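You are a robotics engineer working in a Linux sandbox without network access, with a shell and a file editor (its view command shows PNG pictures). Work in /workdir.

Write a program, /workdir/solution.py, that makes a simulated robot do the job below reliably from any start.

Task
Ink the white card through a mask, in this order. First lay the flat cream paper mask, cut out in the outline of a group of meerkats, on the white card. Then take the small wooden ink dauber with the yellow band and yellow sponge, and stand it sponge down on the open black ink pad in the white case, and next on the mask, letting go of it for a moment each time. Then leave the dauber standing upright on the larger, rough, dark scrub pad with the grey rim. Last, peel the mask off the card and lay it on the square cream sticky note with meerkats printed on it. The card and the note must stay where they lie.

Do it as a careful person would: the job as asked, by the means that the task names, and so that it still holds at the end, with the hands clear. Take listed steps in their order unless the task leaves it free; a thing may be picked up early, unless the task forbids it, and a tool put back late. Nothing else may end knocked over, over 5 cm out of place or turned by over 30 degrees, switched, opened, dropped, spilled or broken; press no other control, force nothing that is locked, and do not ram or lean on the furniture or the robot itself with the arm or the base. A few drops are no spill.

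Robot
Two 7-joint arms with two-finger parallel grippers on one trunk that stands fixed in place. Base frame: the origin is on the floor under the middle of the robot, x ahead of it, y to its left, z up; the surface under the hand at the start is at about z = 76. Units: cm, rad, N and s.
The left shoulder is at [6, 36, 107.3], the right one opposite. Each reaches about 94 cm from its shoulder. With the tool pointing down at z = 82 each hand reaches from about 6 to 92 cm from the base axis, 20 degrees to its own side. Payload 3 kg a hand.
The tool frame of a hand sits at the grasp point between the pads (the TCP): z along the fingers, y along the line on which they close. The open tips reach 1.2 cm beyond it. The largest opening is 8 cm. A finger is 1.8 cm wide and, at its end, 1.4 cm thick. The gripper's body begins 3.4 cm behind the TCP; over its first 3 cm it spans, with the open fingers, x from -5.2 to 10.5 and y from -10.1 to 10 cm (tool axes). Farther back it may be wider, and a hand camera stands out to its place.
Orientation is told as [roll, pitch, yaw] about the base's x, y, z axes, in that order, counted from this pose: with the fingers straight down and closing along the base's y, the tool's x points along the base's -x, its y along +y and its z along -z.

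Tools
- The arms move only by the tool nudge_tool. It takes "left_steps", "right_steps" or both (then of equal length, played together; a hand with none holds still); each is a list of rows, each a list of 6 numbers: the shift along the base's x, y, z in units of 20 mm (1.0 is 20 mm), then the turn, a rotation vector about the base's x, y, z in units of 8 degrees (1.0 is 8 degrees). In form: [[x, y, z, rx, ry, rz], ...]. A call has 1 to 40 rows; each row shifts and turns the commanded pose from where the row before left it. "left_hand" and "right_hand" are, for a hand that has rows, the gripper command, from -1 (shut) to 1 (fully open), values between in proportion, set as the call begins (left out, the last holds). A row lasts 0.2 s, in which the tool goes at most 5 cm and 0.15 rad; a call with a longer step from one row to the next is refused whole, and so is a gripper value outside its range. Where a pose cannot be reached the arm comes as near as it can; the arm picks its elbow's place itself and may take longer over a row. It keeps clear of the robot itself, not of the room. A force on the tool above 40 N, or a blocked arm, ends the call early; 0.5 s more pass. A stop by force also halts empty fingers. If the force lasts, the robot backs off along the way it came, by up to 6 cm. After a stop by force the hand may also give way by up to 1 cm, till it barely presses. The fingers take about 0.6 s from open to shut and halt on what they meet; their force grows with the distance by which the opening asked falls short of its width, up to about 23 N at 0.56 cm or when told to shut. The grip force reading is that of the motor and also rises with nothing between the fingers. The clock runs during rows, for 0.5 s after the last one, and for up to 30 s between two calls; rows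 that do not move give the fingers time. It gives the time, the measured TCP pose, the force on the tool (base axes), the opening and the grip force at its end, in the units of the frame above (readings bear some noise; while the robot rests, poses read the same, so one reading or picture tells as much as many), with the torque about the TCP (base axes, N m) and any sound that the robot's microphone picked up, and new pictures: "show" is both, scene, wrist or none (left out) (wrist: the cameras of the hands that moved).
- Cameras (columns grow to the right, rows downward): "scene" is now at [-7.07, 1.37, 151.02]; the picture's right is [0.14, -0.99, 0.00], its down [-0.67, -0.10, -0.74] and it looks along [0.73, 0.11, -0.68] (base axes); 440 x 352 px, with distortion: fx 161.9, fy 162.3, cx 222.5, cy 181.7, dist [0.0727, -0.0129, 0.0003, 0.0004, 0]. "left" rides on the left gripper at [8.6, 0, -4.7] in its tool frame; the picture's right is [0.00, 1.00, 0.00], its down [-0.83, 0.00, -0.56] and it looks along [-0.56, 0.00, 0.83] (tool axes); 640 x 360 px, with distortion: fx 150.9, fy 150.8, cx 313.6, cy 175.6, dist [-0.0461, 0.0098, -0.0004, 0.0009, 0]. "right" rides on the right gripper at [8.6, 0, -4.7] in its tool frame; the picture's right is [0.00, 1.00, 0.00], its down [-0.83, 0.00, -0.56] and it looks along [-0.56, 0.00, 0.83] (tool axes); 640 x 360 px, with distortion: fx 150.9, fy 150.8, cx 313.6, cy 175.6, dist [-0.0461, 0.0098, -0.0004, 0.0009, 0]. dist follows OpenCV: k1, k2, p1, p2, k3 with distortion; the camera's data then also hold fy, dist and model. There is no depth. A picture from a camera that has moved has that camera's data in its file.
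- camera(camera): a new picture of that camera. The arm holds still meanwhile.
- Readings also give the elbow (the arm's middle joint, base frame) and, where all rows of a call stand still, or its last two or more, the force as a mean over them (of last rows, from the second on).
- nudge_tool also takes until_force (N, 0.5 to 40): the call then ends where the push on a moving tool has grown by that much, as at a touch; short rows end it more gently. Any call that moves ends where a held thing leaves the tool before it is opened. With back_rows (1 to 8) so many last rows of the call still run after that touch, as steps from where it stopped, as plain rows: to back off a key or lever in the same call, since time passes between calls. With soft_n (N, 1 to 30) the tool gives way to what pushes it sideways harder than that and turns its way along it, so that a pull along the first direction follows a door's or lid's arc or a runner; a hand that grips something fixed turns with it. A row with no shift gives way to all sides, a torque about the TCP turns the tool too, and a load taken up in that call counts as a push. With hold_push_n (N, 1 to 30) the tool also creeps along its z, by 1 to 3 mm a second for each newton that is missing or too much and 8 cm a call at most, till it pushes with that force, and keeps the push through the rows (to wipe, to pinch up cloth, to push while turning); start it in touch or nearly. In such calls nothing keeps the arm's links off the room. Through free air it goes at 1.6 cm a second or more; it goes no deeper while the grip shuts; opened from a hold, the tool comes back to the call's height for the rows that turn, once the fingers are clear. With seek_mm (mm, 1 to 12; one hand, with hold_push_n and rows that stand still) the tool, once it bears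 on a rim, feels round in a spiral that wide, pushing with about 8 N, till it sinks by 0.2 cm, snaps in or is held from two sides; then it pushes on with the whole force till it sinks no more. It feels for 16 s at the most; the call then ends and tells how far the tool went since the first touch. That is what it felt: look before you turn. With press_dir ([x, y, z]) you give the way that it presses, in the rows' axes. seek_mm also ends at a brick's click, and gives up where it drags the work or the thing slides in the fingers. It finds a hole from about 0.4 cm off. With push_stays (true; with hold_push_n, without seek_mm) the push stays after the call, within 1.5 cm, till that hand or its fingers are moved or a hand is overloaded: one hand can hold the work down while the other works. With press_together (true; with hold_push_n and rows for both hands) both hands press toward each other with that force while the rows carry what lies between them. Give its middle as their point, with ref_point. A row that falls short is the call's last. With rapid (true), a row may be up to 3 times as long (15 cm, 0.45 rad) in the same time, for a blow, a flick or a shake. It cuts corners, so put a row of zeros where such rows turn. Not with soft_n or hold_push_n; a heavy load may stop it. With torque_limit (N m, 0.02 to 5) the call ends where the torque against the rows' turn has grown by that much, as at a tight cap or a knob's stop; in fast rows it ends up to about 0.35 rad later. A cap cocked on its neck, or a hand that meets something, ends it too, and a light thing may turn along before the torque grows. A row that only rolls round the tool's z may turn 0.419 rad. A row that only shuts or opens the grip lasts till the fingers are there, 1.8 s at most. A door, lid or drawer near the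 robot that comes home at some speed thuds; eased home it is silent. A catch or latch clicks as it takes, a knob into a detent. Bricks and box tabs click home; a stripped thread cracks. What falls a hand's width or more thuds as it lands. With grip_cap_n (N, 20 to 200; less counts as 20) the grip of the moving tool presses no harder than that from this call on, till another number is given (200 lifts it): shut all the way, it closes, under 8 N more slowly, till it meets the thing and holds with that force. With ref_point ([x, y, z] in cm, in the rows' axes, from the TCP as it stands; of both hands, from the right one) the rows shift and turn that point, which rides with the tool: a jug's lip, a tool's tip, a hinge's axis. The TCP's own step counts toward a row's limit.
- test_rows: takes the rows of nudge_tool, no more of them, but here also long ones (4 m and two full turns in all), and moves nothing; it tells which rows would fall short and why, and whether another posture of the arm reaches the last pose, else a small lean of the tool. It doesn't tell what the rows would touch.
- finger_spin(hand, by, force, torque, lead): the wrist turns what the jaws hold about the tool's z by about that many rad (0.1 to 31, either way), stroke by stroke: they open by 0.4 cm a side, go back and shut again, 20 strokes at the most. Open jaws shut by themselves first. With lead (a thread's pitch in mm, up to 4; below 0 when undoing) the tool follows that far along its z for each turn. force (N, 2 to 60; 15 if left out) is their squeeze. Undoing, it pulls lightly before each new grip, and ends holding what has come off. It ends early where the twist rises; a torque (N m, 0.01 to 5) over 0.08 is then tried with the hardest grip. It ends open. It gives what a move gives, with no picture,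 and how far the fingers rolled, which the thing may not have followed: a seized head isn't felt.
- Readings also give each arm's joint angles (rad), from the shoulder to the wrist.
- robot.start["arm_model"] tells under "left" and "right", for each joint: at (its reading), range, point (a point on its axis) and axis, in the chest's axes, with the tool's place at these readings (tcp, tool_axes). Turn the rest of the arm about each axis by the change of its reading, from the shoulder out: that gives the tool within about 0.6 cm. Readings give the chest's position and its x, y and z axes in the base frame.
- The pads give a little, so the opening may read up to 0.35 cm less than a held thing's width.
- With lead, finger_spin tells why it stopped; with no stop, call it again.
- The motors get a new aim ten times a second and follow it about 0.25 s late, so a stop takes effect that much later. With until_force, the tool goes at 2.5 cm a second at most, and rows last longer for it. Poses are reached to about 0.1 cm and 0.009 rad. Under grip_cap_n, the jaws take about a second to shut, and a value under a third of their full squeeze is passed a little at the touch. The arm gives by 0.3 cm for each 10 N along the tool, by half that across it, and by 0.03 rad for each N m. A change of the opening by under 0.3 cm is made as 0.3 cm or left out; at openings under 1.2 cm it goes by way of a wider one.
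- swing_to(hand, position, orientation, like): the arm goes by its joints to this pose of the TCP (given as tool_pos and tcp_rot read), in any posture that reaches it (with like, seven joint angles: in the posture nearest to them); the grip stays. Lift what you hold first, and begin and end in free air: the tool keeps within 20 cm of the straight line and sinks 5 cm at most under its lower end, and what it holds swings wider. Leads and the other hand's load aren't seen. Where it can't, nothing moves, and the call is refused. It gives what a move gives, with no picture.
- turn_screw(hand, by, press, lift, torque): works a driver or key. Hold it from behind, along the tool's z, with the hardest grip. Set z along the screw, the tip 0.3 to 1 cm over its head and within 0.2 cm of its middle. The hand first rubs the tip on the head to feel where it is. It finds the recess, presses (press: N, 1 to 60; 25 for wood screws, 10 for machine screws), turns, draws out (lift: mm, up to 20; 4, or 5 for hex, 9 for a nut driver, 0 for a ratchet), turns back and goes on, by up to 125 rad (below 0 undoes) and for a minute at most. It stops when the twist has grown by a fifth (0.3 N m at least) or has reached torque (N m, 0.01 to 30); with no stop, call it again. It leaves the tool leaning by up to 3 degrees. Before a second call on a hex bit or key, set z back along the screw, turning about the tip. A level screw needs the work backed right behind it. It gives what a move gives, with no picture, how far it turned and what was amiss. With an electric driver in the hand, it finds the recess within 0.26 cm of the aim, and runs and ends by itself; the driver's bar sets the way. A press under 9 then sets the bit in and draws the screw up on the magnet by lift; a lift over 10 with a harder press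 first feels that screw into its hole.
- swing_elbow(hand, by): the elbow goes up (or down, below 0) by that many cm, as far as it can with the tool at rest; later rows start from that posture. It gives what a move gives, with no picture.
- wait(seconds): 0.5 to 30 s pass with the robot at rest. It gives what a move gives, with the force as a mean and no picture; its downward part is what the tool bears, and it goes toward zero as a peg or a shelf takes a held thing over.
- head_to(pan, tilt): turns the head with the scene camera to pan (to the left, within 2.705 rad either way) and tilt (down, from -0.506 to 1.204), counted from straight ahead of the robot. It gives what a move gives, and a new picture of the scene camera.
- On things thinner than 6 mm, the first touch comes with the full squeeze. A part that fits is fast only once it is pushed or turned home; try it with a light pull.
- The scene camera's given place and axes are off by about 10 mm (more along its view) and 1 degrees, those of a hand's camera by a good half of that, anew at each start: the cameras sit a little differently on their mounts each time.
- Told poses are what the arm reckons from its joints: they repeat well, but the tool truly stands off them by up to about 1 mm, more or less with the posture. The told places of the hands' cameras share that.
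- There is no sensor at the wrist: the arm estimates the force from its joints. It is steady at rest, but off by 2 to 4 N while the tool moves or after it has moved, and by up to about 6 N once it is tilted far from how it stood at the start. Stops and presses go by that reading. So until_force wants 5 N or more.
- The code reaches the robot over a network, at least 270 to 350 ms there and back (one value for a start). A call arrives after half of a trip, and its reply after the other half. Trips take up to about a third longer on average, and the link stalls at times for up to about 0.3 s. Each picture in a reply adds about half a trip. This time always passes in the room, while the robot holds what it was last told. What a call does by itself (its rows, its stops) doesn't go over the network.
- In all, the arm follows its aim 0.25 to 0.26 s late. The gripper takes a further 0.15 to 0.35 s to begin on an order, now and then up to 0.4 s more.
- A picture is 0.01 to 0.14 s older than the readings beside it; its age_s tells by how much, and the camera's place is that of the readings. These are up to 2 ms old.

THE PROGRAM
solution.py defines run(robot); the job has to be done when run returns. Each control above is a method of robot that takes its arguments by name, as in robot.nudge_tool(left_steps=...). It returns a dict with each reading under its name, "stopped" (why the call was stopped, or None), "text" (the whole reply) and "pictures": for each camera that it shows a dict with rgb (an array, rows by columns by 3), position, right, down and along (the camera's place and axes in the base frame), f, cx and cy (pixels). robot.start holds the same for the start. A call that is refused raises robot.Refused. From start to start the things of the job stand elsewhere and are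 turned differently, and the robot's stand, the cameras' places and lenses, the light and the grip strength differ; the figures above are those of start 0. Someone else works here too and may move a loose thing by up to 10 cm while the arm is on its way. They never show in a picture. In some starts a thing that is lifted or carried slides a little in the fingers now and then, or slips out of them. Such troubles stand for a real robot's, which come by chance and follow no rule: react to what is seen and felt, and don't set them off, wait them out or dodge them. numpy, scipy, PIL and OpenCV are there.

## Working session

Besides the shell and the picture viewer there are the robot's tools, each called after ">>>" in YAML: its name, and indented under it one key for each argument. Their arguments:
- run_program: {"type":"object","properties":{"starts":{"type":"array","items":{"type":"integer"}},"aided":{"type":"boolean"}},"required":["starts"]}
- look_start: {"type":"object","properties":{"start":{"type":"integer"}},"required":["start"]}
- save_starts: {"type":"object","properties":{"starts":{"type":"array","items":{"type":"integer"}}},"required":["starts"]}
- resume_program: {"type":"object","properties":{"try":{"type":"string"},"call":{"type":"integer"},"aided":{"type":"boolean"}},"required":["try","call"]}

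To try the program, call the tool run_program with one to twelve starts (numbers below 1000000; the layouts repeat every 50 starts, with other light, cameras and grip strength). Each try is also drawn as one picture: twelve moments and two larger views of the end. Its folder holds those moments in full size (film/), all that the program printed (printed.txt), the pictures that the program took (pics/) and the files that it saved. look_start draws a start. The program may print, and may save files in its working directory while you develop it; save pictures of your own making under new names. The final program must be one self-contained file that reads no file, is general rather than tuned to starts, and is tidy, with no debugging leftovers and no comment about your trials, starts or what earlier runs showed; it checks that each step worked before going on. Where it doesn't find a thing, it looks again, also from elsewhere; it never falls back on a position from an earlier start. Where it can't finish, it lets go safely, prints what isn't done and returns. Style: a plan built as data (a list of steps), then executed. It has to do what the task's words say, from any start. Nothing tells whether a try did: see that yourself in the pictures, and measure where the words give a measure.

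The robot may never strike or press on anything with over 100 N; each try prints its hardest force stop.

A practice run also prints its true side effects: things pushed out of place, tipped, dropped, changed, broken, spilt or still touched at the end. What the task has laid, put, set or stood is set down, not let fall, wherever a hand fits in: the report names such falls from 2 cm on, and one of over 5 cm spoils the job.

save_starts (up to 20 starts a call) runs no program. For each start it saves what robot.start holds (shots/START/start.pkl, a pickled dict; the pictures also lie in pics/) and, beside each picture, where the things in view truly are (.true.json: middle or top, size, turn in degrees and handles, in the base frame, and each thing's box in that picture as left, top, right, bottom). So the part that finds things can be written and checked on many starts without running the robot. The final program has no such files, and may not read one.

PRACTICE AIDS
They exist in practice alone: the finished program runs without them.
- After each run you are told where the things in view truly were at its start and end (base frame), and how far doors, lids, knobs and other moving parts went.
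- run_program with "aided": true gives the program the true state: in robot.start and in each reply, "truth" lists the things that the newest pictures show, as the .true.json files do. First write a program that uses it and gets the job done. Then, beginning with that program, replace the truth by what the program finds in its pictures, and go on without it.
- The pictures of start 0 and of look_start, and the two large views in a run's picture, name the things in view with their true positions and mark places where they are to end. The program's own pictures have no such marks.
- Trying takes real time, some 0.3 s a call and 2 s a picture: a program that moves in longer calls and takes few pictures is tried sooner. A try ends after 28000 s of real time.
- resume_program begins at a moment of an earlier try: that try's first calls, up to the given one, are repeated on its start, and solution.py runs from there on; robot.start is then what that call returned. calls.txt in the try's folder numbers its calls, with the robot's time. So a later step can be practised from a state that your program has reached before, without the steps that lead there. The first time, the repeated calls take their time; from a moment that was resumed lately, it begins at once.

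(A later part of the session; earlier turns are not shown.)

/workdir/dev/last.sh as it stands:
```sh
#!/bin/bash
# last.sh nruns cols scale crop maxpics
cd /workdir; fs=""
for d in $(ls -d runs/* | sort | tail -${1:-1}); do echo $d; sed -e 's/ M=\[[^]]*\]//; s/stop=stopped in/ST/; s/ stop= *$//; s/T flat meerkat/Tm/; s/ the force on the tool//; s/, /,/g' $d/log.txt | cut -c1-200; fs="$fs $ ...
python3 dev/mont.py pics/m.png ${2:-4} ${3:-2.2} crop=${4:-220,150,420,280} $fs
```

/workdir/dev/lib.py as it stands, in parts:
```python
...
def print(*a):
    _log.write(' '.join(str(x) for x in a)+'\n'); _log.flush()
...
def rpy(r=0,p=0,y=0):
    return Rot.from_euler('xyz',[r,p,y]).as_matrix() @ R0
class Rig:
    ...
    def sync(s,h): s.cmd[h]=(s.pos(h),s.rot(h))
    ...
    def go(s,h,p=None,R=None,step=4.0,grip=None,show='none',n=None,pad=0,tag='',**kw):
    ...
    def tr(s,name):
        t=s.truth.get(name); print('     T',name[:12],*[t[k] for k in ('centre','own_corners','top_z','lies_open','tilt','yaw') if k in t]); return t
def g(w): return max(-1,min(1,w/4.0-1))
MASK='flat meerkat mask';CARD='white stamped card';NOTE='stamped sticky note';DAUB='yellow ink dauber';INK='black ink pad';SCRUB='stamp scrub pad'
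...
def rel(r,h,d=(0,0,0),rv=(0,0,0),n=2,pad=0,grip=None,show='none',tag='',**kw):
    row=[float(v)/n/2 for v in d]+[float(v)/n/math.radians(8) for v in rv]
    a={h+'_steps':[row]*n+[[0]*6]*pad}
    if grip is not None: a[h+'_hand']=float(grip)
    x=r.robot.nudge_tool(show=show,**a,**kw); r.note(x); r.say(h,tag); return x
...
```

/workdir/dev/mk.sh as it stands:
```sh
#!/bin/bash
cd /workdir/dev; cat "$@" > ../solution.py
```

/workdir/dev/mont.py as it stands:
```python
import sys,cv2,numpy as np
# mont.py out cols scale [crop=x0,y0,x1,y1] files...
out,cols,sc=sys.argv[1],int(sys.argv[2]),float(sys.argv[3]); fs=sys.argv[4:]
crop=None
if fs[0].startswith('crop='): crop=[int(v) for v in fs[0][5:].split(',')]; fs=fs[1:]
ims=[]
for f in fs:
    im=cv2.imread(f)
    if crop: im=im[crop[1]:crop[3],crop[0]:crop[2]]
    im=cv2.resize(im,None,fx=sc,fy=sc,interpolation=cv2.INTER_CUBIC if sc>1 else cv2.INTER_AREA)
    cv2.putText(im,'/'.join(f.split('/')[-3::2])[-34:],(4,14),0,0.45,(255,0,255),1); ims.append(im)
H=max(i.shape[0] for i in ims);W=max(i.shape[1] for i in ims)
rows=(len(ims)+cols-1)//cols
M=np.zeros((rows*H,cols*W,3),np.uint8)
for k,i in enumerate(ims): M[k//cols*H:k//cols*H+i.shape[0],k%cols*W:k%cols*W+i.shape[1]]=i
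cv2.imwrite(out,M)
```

```bash
cd /workdir; dev/last.sh 1 4 3 240,165,390,260 | sed 's/,\[43.*\]\]//'
```

```text
runs/012_start3
           t=1.7 left p=[50.01,34.95,105.0] r=[-0.002,0.0,0.0] F=[-1.0,-1.2,0.5] w=7.99 g=0.0
     Tm [41.4,0.0,76.0] [[40.0,3.4,76.0],[40.0,-3.4,76.0] 76.0 1.0
           t=4.3 right p=[40.41,-1.52,79.04] r=[0.014,0.002,0.0] F=[0.4,1.3,3.4] w=4.29 g=0.0
           t=5.7 right p=[40.45,-1.53,77.68] r=[0.014,0.002,0.002] F=[0.2,0.8,1.6] w=4.29 g=0.0
touch      t=7.8 right p=[40.48,-1.53,77.23] r=[0.014,0.002,0.002] F=[0.0,0.9,2.1] w=4.29 g=0.1 ST row 6 (right hand): changed by as muc 
push       t=9.4 right p=[40.48,-1.53,77.23] r=[0.014,0.002,0.002] F=[-0.4,0.6,4.5] w=4.29 g=0.1
-0.02 3.8  t=12.4 right p=[40.51,-1.23,77.23] r=[0.016,0.0,0.0] F=[-2.7,-2.0,11.3] w=3.48 g=0.0
     Tm [41.4,0.0,76.0] [[40.0,3.4,76.0],[40.0,-2.8,76.0] 76.0 1.0
0.05 3.8   t=13.8 right p=[40.51,-1.14,77.4] r=[-0.045,-0.004,0.0] F=[0.0,-0.6,2.8] w=3.77 g=0.1
     Tm [41.4,0.0,76.0] [[40.0,3.4,76.0],[40.0,-2.8,76.0] 76.0 1.0
0.10 3.8   t=15.2 right p=[40.49,-1.08,77.57] r=[-0.093,-0.005,0.0] F=[2.2,0.9,2.6] w=3.77 g=0.1
     Tm [41.4,0.0,76.0] [[40.0,3.4,76.0],[40.0,-2.8,76.0] 76.0 1.0
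0.15 3.8   t=16.6 right p=[40.52,-0.98,77.74] r=[-0.148,-0.002,0.002] F=[0.6,0.8,3.6] w=3.77 g=0.0
     Tm [41.4,0.0,76.0] [[40.0,3.4,76.0],[40.0,-2.8,76.0] 76.0 1.0
0.20 3.8   t=18.0 right p=[40.51,-0.92,77.9] r=[-0.195,-0.004,0.002] F=[-0.6,1.1,3.5] w=3.77 g=0.0
     Tm [41.4,0.0,76.0] [[40.0,3.4,76.0],[40.0,-2.8,76.0] 76.0 1.0
0.25 3.8   t=19.4 right p=[40.5,-0.81,78.02] r=[-0.243,-0.007,0.003] F=[-0.3,-0.3,3.2] w=3.77 g=0.1
     Tm [41.4,0.0,76.0] [[40.0,3.4,76.0],[40.0,-2.8,76.0] 76.0 1.0
0.30 3.8   t=20.8 right p=[40.52,-0.69,78.16] r=[-0.297,-0.003,0.002] F=[-0.4,1.5,4.3] w=3.77 g=0.0
     Tm [41.4,0.0,76.0] [[40.0,3.4,76.0],[40.0,-2.8,76.0] 76.0 1.0
0.38 3.8   t=22.2 right p=[40.53,-0.56,78.38] r=[-0.375,0.002,0.003] F=[-0.3,0.6,6.2] w=3.77 g=0.0
     Tm [41.4,0.0,76.0] [[40.0,3.4,76.0],[40.0,-2.8,76.0] 76.0 1.0
0.38 3.3   t=24.4 right p=[40.52,-0.42,78.28] r=[-0.375,0.002,-0.005] F=[-0.3,-0.1,5.6] w=3.18 g=0.0
     Tm [41.4,0.0,76.0] [[40.0,3.4,76.0],[40.0,-2.8,76.0] 76.0 1.0
0.38 2.8   t=26.5 right p=[40.54,-0.14,78.19] r=[-0.376,0.002,0.003] F=[0.3,-0.5,3.7] w=2.74 g=0.1
     Tm [41.4,0.0,76.0] [[40.0,3.4,76.0],[40.0,-2.8,76.0] 76.0 1.0
0.38 2.3   t=28.5 right p=[40.52,0.11,78.11] r=[-0.374,0.002,0.003] F=[0.8,-0.6,3.2] w=2.29 g=0.1
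     Tm [41.4,0.0,76.0] [[40.0,3.4,76.0],[40.0,-2.8,76.0] 76.0 1.0
0.20 2.3   t=30.2 right p=[40.52,-0.16,77.75] r=[-0.201,0.0,0.0] F=[0.2,1.3,4.5] w=2.33 g=0.1
     Tm [41.4,0.0,76.0] [[40.0,3.4,76.0],[40.0,-2.8,76.0] 76.0 1.0
```

View /workdir/pics/m.png

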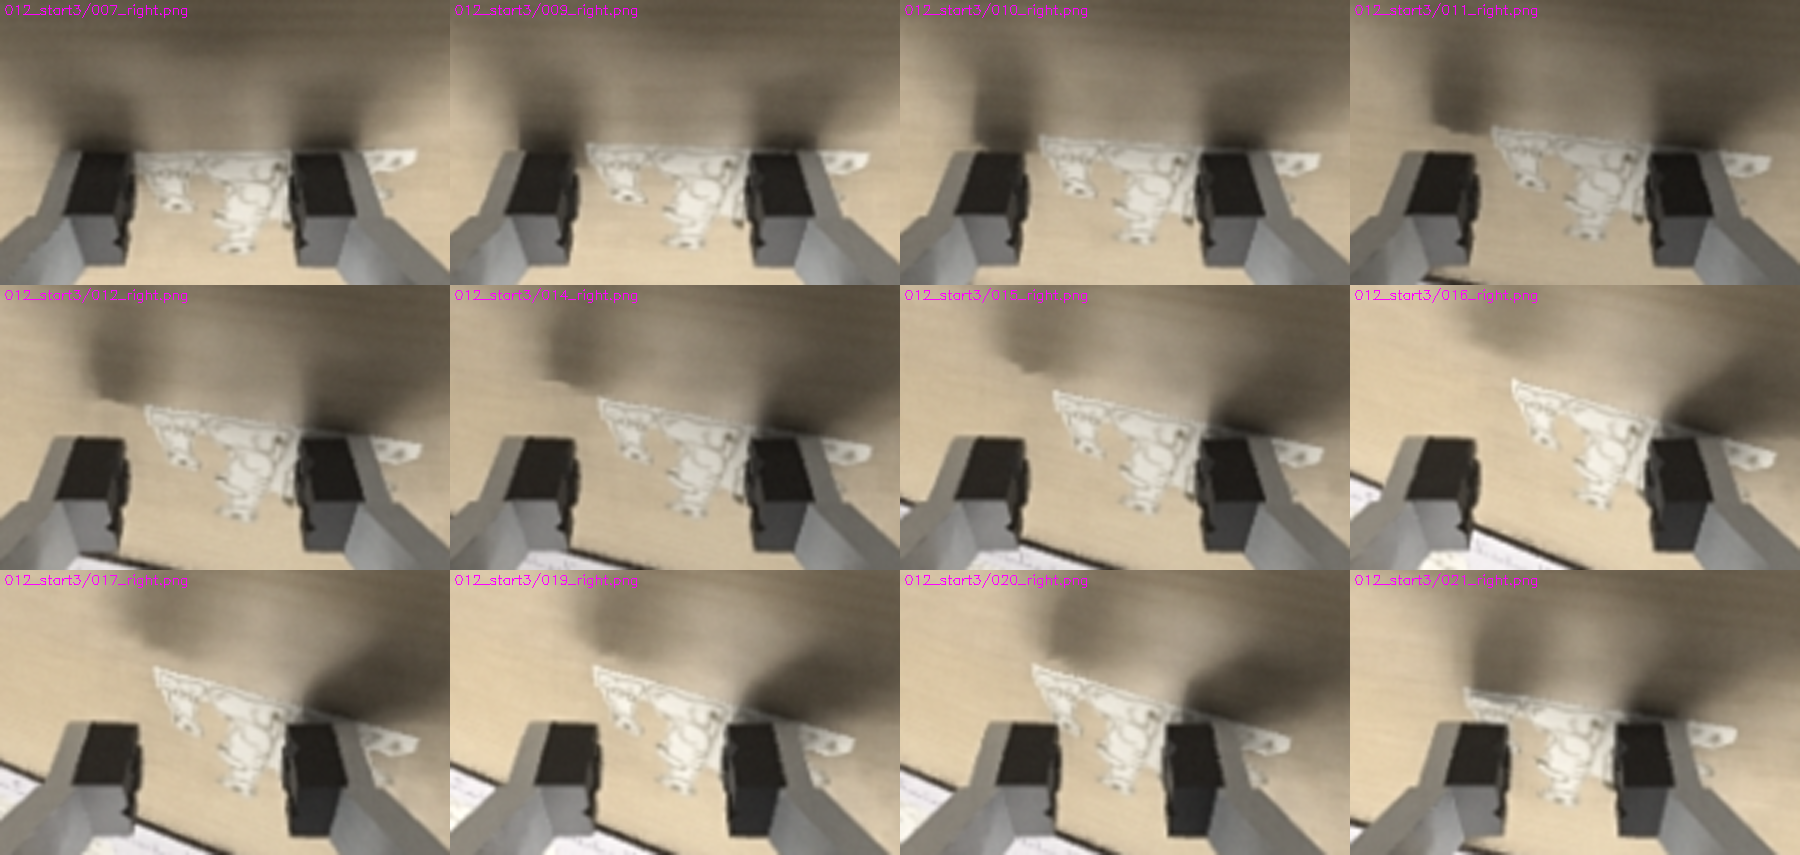

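```bash
cd /workdir/dev; cat > e10.py <<'E'
def run(robot):
    r=Rig(robot); h='right'
    r.go('left',[50,35,105])
    m=np.array(r.tr(MASK)['centre'])
    r.go(h,[m[0]+2.2,m[1]-0.1,78],rpy(),grip=g(3.0),pad=2)
    rel(r,h,[0,0,-1.5],n=12,until_force=5,tag='touch')
    for k in range(4):
        rel(r,h,[-0.5,0,0],n=3,tag='slide',show='wrist'); r.tr(MASK)
    for k in range(2):
        rel(r,h,[-4,0,0],n=4,tag='slide',show='wrist'); r.tr(MASK)
    rel(r,h,[0,0,8],n=2)
    r.go(h,[20,0,86],rpy(0,0,-math.pi/2),show='wrist')
    for x in (17,):
      for z in (76.5,75,74):
        for phi in (25,35,45,55):
            r.sync(h); R=Rot.from_rotvec([0,-math.radians(phi),0]).as_matrix()@rpy(0,0,-math.pi/2)
            rows=r.rows(h,[x,0,86],R)+r.rows(h,[x,0,z],R,step=1)
            t=robot.test_rows(right_steps=[[float(v) for v in q] for q in rows]); print(x,z,phi,len(rows),t['text'][:260].replace('\n',' '))
    r.go(h,[24,0,92],rpy(0,0.5,0),show='wrist')
    r.go(h,[30,0,92],rpy(0,0.5,0),show='wrist')
E
./mk.sh lib.py e10.py
```

```text
(no output)
```

>>> run_program:
  starts: [3]
  aided: true

```text
start 3: the program ran to its end; ended at 33 s after 25 calls; force stops 0; side effects: none; picture: runs/013_start3/film.png
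truly, at the start (base frame, cm): flat meerkat mask middle [41.4, 0.0, 76.0], its own corners [[40.0, 3.4, 76.0], [40.0, -3.4, 76.0], [43.9, -1.2, 76.0], [44.1, -0.1, 76.0]], 100% lying open; white stamped card middle [55.9, 5.6, 76.3], its own corners [[50.8, 11.9, 76.3], [50.8, -0.8, 76.3], [61.0, -0.8, 76.3], [61.0, 11.9, 76.3]], 100% lying open; yellow ink dauber middle [34.3, -23.3, 78.5], turned 70.0 degrees; black ink pad middle [69.3, -16.2, 77.7], turned -84.0 degrees; stamp scrub pad middle [30.8, 41.6, 76.7], turned -180.0 degrees; stamped sticky note middle [53.8, -9.3, 76.5], its own corners [[50.0, -5.5, 76.3], [50.0, -13.1, 76.3], [57.6, -13.0, 76.8], [57.5, -5.4, 76.8]], 100% lying open; ink pad lid middle [69.3, -16.2, 76.7], turned -84.0 degrees; grid paper pad middle [61.7, -2.1, 76.1], turned -90.0 degrees; meerkat stamp middle [69.1, 9.4, 78.3], turned -87.0 degrees; large acrylic block middle [69.8, 8.9, 77.1], turned -86.0 degrees; cream card middle [51.5, -46.0, 76.0], its own corners [[47.5, -41.0, 76.0], [48.1, -51.4, 76.0], [55.5, -51.0, 76.0], [54.9, -40.6, 76.0]], 100% lying open; lid of the red ink pad middle [64.7, -45.0, 77.7], turned to -0.0 degrees (shut 0.0, open 170.0); red ink pad middle [65.0, -45.0, 76.7], turned -90.0 degrees; blue cap middle [71.0, 43.0, 77.6], turned -90.0 degrees; blue ink cube middle [71.0, 43.0, 76.8], turned -90.0 degrees; small acrylic block middle [87.0, 20.0, 76.8], turned -95.0 degrees
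truly, at the end (base frame, cm): flat meerkat mask middle [32.8, 0.0, 76.1], its own corners [[30.7, 2.9, 76.0], [32.4, -3.6, 76.2], [35.7, -0.5, 76.0], [35.6, 0.6, 76.0]], 100% lying open; white stamped card middle [55.9, 5.6, 76.3], its own corners [[50.8, 11.9, 76.3], [50.8, -0.8, 76.3], [61.0, -0.8, 76.3], [61.0, 11.9, 76.3]], 100% lying open; yellow ink dauber middle [34.3, -23.3, 78.5], turned 70.0 degrees; black ink pad middle [69.3, -16.2, 77.7], turned -84.0 degrees; stamp scrub pad middle [30.8, 41.6, 76.7], turned -180.0 degrees; stamped sticky note middle [53.8, -9.3, 76.5], its own corners [[50.0, -5.5, 76.3], [50.0, -13.1, 76.3], [57.6, -13.0, 76.8], [57.5, -5.4, 76.8]], 100% lying open; blue cap middle [71.0, 43.0, 77.6], turned -90.0 degrees; grid paper pad middle [61.7, -2.1, 76.1], turned -90.0 degrees; blue ink cube middle [71.0, 43.0, 76.8], turned -90.0 degrees; red cap middle [69.0, 50.0, 77.6], turned -90.0 degrees; red ink cube middle [69.0, 50.0, 76.8], turned -90.0 degrees; disc magnet middle [51.3, 63.6, 77.4], turned -90.0 degrees; disc magnet middle [54.0, 63.6, 77.4], turned -90.0 degrees; meerkat stamp middle [69.1, 9.4, 78.3], turned -87.0 degrees; large acrylic block middle [69.8, 8.9, 77.1], turned -86.0 degrees; balloon stamp middle [71.1, 70.0, 87.3], turned -90.0 degrees
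truly, parts that move: lid of the red ink pad turns from 0 (shut) to 170 (open) degrees: -0 at the start, -0 to -0 on the way, -0 at the end
```

```bash
cd /workdir; dev/last.sh 1 3 1 0,0,640,360; grep -E "^17" $(ls -d runs/* | tail -1)/log.txt | tail -2
```

```text
runs/013_start3
           t=1.7 left p=[50.01,34.95,105.0] r=[-0.002,0.0,0.0] F=[-1.0,-1.2,0.5] w=7.99 g=0.0
     Tm [41.4,0.0,76.0] [[40.0,3.4,76.0],[40.0,-3.4,76.0],[43.9,-1.2,76.0],[44.1,-0.1,76.0]] 76.0 1.0
           t=4.7 right p=[43.67,-0.1,78.05] r=[-0.004,0.001,-0.003] F=[1.0,0.3,1.9] w=3.0 g=0.0
touch      t=7.5 right p=[43.67,-0.16,77.17] r=[-0.002,0.001,-0.003] F=[1.3,1.8,3.1] w=3.0 g=0.0 ST row 10 (right hand): changed by as mu 
slide      t=9.0 right p=[43.13,-0.12,77.18] r=[-0.004,0.001,-0.003] F=[1.0,1.7,1.2] w=3.0 g=0.1
     Tm [41.4,0.0,76.0] [[40.0,3.4,76.0],[40.0,-3.4,76.0],[43.9,-1.2,76.0],[44.1,-0.1,76.0]] 76.0 1.0
slide      t=10.6 right p=[42.66,-0.17,77.19] r=[-0.004,0.001,-0.003] F=[2.2,0.9,2.2] w=3.0 g=0.0
     Tm [41.4,-0.1,76.1] [[39.8,3.3,76.0],[40.1,-3.4,76.3],[43.9,-1.2,76.0],[44.1,-0.1,76.0]] 76.7 1.0
slide      t=12.2 right p=[42.1,-0.11,77.22] r=[-0.002,0.001,-0.003] F=[3.3,-0.5,2.1] w=3.0 g=0.0
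     Tm [41.1,0.0,76.1] [[39.3,3.2,76.0],[40.3,-3.5,76.0],[43.8,-0.8,76.0],[43.9,0.3,76.0]] 76.8 1.0
slide      t=13.8 right p=[41.63,-0.15,77.21] r=[-0.004,0.001,-0.003] F=[1.5,-1.1,1.2] w=3.0 g=0.0
     Tm [40.8,0.0,76.1] [[38.8,3.0,76.0],[40.3,-3.6,76.1],[43.6,-0.6,76.0],[43.6,0.6,76.0]] 77.0 1.0
slide      t=15.5 right p=[37.59,-0.18,77.23] r=[-0.004,0.001,-0.003] F=[2.8,0.2,1.8] w=3.0 g=0.0
     Tm [36.8,-0.1,76.1] [[34.7,2.9,76.0],[36.4,-3.6,76.2],[39.7,-0.5,76.0],[39.6,0.6,76.0]] 76.9 1.0
slide      t=17.3 right p=[33.61,-0.14,77.21] r=[-0.002,0.0,-0.003] F=[2.8,1.8,1.6] w=3.0 g=0.4
     Tm [32.8,0.0,76.1] [[30.7,2.9,76.0],[32.4,-3.6,76.2],[35.7,-0.4,76.0],[35.6,0.7,76.0]] 76.9 1.0
           t=18.6 right p=[33.57,-0.2,85.14] r=[0.002,-0.002,-0.004] F=[-0.4,0.9,0.3] w=3.0 g=0.0
           t=24.1 right p=[20.19,0.25,85.9] r=[0.0,0.003,-1.566] F=[-0.1,1.2,0.6] w=3.0 g=0.1
17 76.5 25 14 right hand would fall short: row 1,2,3,4 (row 1: joint 1,7 at its end (1 is at the shoulder); short by 1.0 cm and 0.105 rad; no clear posture reaches the last pose from here; it does wit
17 76.5 35 15 right hand would fall short: row 1,2,3,4,5 (row 1: joint 1,7 at its end (1 is at the shoulder); short by 0.8 cm and 0.122 rad; no clear posture reaches the last pose from here; it does w
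17 76.5 45 17 right hand would fall short: row 1,2,3,4,5,6,7 (row 1: joint 1,7 at its end (1 is at the shoulder); short by 0.6 cm and 0.122 rad; no clear posture reaches the last pose from here; it do
17 76.5 55 18 right hand would fall short: row 1,2,3,4,5,6,7,8 (row 1: joint 1,7 at its end (1 is at the shoulder); short by 0.6 cm and 0.122 rad; no clear posture reaches the last pose from here)
17 75 25 15 right hand would fall short: row 1,2,3,4 (row 1: joint 1,7 at its end (1 is at the shoulder); short by 1.0 cm and 0.105 rad; no clear posture reaches the last pose from here)
17 75 35 16 right hand would fall short: row 1,2,3,4,5 (row 1: joint 1,7 at its end (1 is at the shoulder); short by 0.8 cm and 0.122 rad; no clear posture reaches the last pose from here)
17 75 45 18 right hand would fall short: row 1,2,3,4,5,6,7 (row 1: joint 1,7 at its end (1 is at the shoulder); short by 0.6 cm and 0.122 rad; no clear posture reaches the last pose from here)
17 75 55 19 right hand would fall short: row 1,2,3,4,5,6,7,8 (row 1: joint 1,7 at its end (1 is at the shoulder); short by 0.6 cm and 0.122 rad; no clear posture reaches the last pose from here)
17 74 25 16 right hand would fall short: row 1,2,3,4 (row 1: joint 1,7 at its end (1 is at the shoulder); short by 1.0 cm and 0.105 rad; no clear posture reaches the last pose from here)
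17 74 35 17 right hand would fall short: row 1,2,3,4,5 (row 1: joint 1,7 at its end (1 is at the shoulder); short by 0.8 cm and 0.122 rad; no clear posture reaches the last pose from here)
17 74 45 19 right hand would fall short: row 1,2,3,4,5,6,7 (row 1: joint 1,7 at its end (1 is at the shoulder); short by 0.6 cm and 0.122 rad; no clear posture reaches the last pose from here)
17 74 55 20 right hand would fall short: row 1,2,3,4,5,6,7,8 (row 1: joint 1,7 at its end (1 is at the shoulder); short by 0.6 cm and 0.122 rad; no clear posture reaches the last pose from here)
           t=29.4 right p=[20.33,0.23,86.15] r=[-0.016,0.019,-1.51] F=[0.0,1.2,0.2] w=3.0 g=0.1
           t=33.0 right p=[29.94,0.02,91.97] r=[-0.005,0.499,0.0] F=[0.4,1.9,-0.3] w=3.0 g=0.1
17 74 45 19 right hand would fall short: row 1, 2, 3, 4, 5, 6, 7 (row 1: joint 1, 7 at its end (1 is at the shoulder); short by 0.6 cm and 0.122 rad; no clear posture reaches the last pose from here)
17 74 55 20 right hand would fall short: row 1, 2, 3, 4, 5, 6, 7, 8 (row 1: joint 1, 7 at its end (1 is at the shoulder); short by 0.6 cm and 0.122 rad; no clear posture reaches the last pose from here)
```

View /workdir/pics/m.png

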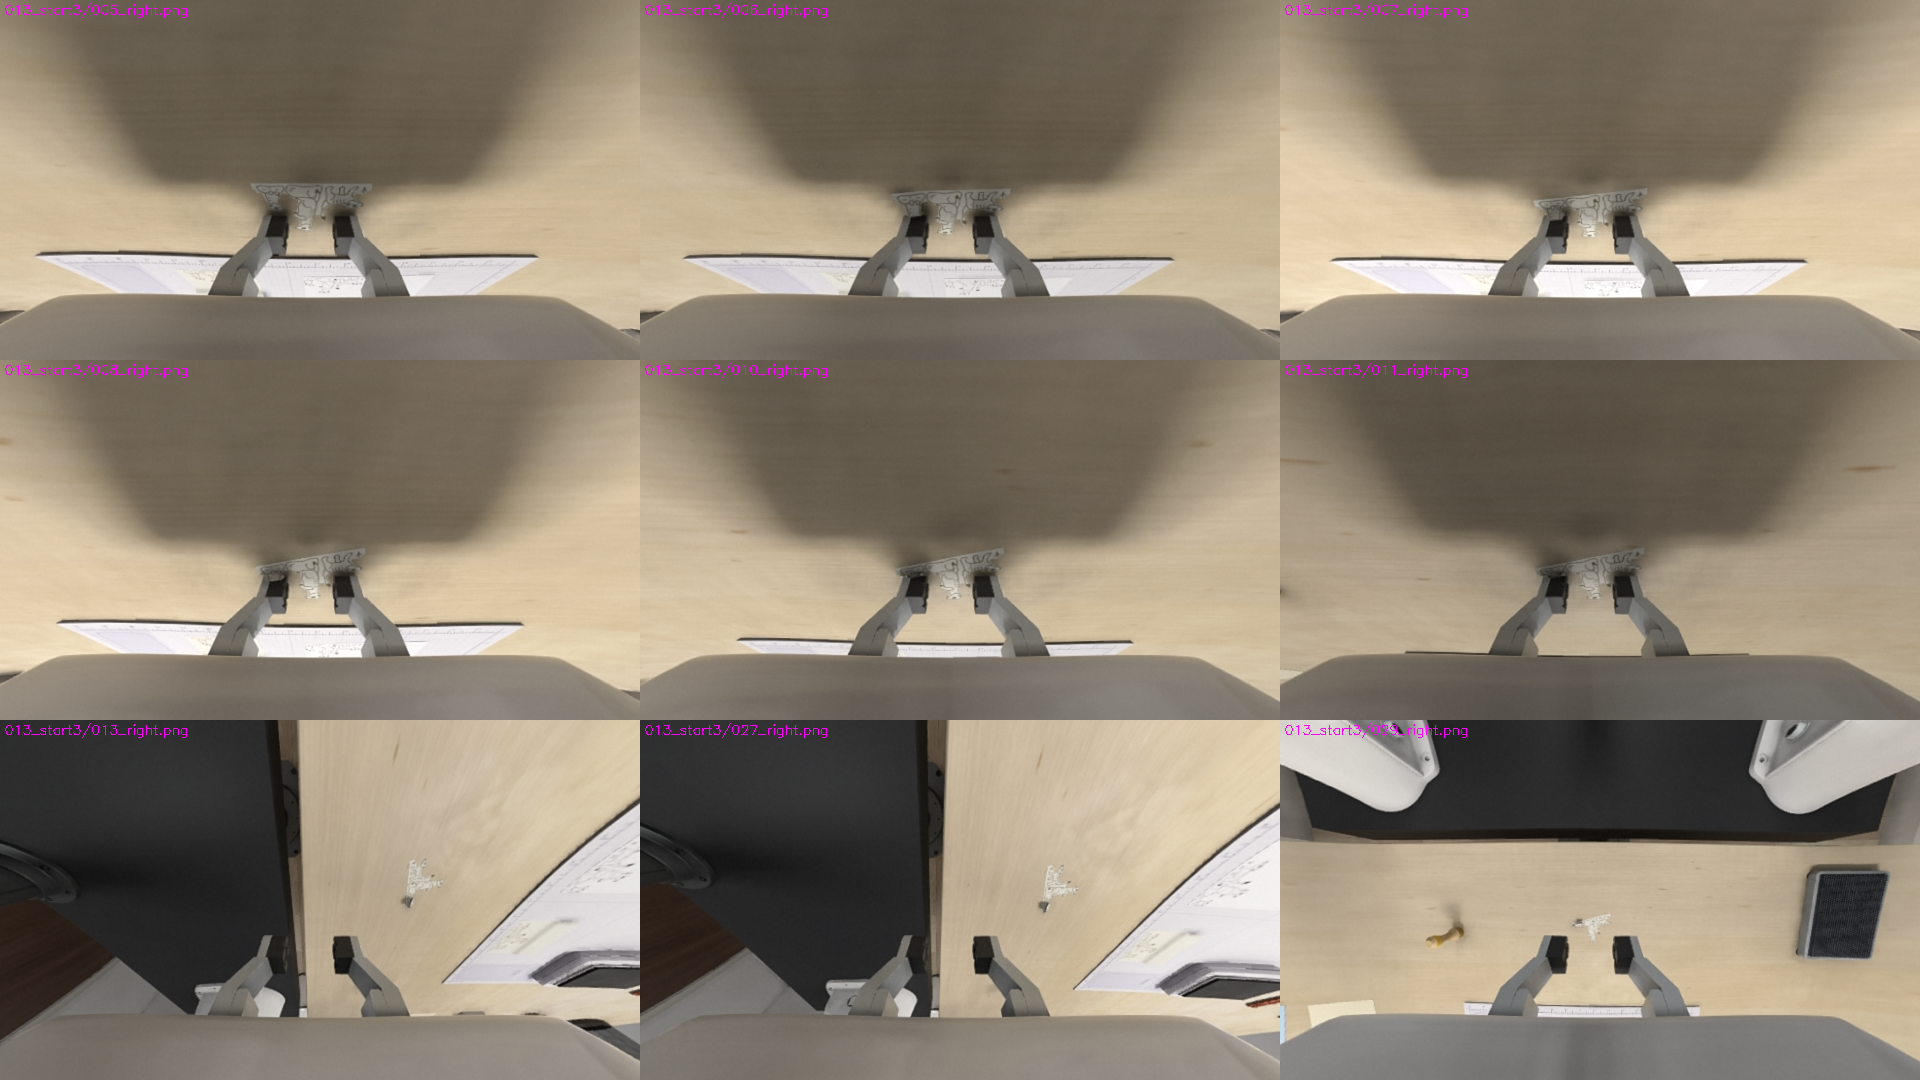

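```bash
cd /workdir; ls; ls dev; cat dev/lib.py; cat dev/mk.sh dev/last.sh; cat dev/geo.py; cat tl.py
```

```text
dev
layouts.txt
pics
runs
shots
solution.py
start0
tl.py
e1.py
e10.py
e2.py
e3.py
e4.py
e5.py
e6.py
e7.py
e8.py
e9.py
geo.py
last.sh
lib.py
mk.sh
mont.py
import numpy as np, cv2, math, pickle, json
from scipy.spatial.transform import Rotation as Rot
_log=open('log.txt','w')
def print(*a):
    _log.write(' '.join(str(x) for x in a)+'\n'); _log.flush()
R0 = np.diag([-1.0, 1.0, -1.0])
def rpy(r=0,p=0,y=0):
    return Rot.from_euler('xyz',[r,p,y]).as_matrix() @ R0
class Rig:
    def __init__(s, robot):
        s.robot=robot; s.last=robot.start; s.cmd={}
        for h in ('left','right'): s.sync(h)
        s.truth={}; s.note(robot.start)
    def note(s,r):
        s.last=r
        t=r.get('truth')
        if t:
            if isinstance(t,dict): t=t.get('things',t)
            for x in t: s.truth[x['name']]=x
    def pos(s,h): return np.array(s.last[h+'_tool_pos'],float)
    def rot(s,h): return rpy(*s.last[h+'_tcp_rot'])
    def sync(s,h): s.cmd[h]=(s.pos(h),s.rot(h))
    def rows(s,h,p,R,step=4.0,turn=0.13,n=None):
        p0,Rc=s.cmd[h]
        p=p0 if p is None else np.array(p,float)
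        R=Rc if R is None else R
        rv=Rot.from_matrix(R@Rc.T).as_rotvec()
        if n is None: n=max(1,int(math.ceil(max(np.linalg.norm(p-p0)/step,np.linalg.norm(rv)/turn))))
        s.cmd[h]=(p,R)
        return [list((p-p0)/n/2.0)+list(rv/n/math.radians(8))]*n
    def go(s,h,p=None,R=None,step=4.0,grip=None,show='none',n=None,pad=0,tag='',**kw):
        s.sync(h)
        rows=s.rows(h,p,R,step,n=n)+[[0]*6]*pad
        rows=[[float(v) for v in r] for r in rows]
        while rows:
            a={h+'_steps':rows[:40]}; rows=rows[40:]
            if grip is not None: a[h+'_hand']=float(grip)
            r=s.robot.nudge_tool(show=show if not rows else 'none',**a,**kw); s.note(r)
        s.say(h,tag)
        return r
    def say(s,h,tag=''):
        r=s.last
        print(f"{tag:10s} t={r['clock']:.1f} {h} p={r[h+'_tool_pos']} r={r[h+'_tcp_rot']} F={r[h+'_contact_force']} M={r[h+'_moment']} w={r[h+'_gripper_width']} g={r[h+'_gripper_force']} stop={str(r['stopped'])[:70] if r['stopped'] else ''}", ('SOUND '+str(r.get('sound')) if r.get('sound') else ''))
    def cam(s,c):
        r=s.robot.camera(camera=c); s.note(r); return r['pictures'][c]
    def tr(s,name):
        t=s.truth.get(name); print('     T',name[:12],*[t[k] for k in ('centre','own_corners','top_z','lies_open','tilt','yaw') if k in t]); return t
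def g(w): return max(-1,min(1,w/4.0-1))
MASK='flat meerkat mask';CARD='white stamped card';NOTE='stamped sticky note';DAUB='yellow ink dauber';INK='black ink pad';SCRUB='stamp scrub pad'
TIP=1.18
def rel(r,h,d=(0,0,0),rv=(0,0,0),n=2,pad=0,grip=None,show='none',tag='',**kw):
    row=[float(v)/n/2 for v in d]+[float(v)/n/math.radians(8) for v in rv]
    a={h+'_steps':[row]*n+[[0]*6]*pad}
    if grip is not None: a[h+'_hand']=float(grip)
    x=r.robot.nudge_tool(show=show,**a,**kw); r.note(x); r.say(h,tag); return x
def tcp_from_pin(th,w,s=1):
    # TCP (u along +B, z) relative to where finger A's lowest edge touches; th>0 raises B
    a=w/2+(1.4 if th>0 else 0)
    u=a*math.cos(th)-TIP*math.sin(th); z=a*math.sin(th)+TIP*math.cos(th)
    if th<=0: u+=1.4
    return np.array([u,z])
class Peel:
    """edge: point on the edge B pushes; u: unit vector from A to B; s: +1 if B is the +y finger"""
    def __init__(P,r,h,edge,u,s,w,z=76.0,gap=0.3,th=None,push=0.15):
        P.r,P.h,P.w=r,h,w; u=np.array([u[0],u[1],0.0]); P.u=u
        P.ax=np.cross(u,[0,0,1.0]); P.th=-0.09/(w+1.4) if th is None else th
        ty=u*s; P.Ry=rpy(0,0,math.atan2(-ty[0],ty[1]))
        R=Rot.from_rotvec(P.ax*P.th).as_matrix()@P.Ry
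        c=np.array([edge[0],edge[1],z])+u*(gap-w/2)
        r.go(h,c+[0,0,3],R,grip=g(w),pad=1)
        r.go(h,c+[0,0,1.7],R,pad=2)
        rel(r,h,[0,0,-1],n=8,until_force=5,tag='touch')
        rel(r,h,[0,0,-push],pad=2,tag='push')
    def step(P,th2,w2,slide=0,dz=0,n=4,show='wrist'):
        d=tcp_from_pin(th2,w2)-tcp_from_pin(P.th,P.w)
        rel(P.r,P.h,P.u*(d[0]+slide)+[0,0,d[1]+dz],P.ax*(th2-P.th),n=n,grip=g(w2),show=show,tag='%.2f %.1f'%(th2,w2)); P.r.tr(MASK)
        P.th,P.w=th2,w2
#!/bin/bash
cd /workdir/dev; cat "$@" > ../solution.py
#!/bin/bash
# last.sh nruns cols scale crop maxpics
cd /workdir; fs=""
for d in $(ls -d runs/* | sort | tail -${1:-1}); do echo $d; sed -e 's/ M=\[[^]]*\]//; s/stop=stopped in/ST/; s/ stop= *$//; s/T flat meerkat/Tm/; s/ the force on the tool//; s/, /,/g' $d/log.txt | cut -c1-200; fs="$fs $(ls $d/pics/*.png | grep -v 000_ | head -${5:-16})"; done
python3 dev/mont.py pics/m.png ${2:-4} ${3:-2.2} crop=${4:-220,150,420,280} $fs
import json,cv2,numpy as np
def load(f):
    c=json.load(open(f[:-4]+'.json')); c['rgb']=cv2.imread(f)[:,:,::-1].copy(); return c
def proj(c,P):
    P=np.asarray(P,float)-np.array(c['position'])
    z=P@np.array(c['along']); x=P@np.array(c['right'])/z; y=P@np.array(c['down'])/z
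    k1,k2,p1,p2,k3=c['dist']; r2=x*x+y*y; k=1+r2*(k1+r2*(k2+r2*k3))
    return np.stack([c['f']*(x*k+2*p1*x*y+p2*(r2+2*x*x))+c['cx'],c['fy']*(y*k+p1*(r2+2*y*y)+2*p2*x*y)+c['cy']],-1)
def top(c,x0,x1,y0,y1,z,res):
    X,Y=np.meshgrid(np.arange(x1,x0,-res),np.arange(y1,y0,-res),indexing='ij')
    uv=proj(c,np.stack([X,Y,np.full_like(X,z)],-1)).astype(np.float32)
    return cv2.remap(c['rgb'],uv[...,0],uv[...,1],cv2.INTER_CUBIC)
import json,glob,pickle,numpy as np
def things(s):
    T={}
    for c in ['scene','right','left']:
        for t in json.load(open(f'shots/{s}/pics/000_{c}.true.json'))['things']:
            T.setdefault(t['name'],t)
    return T
```

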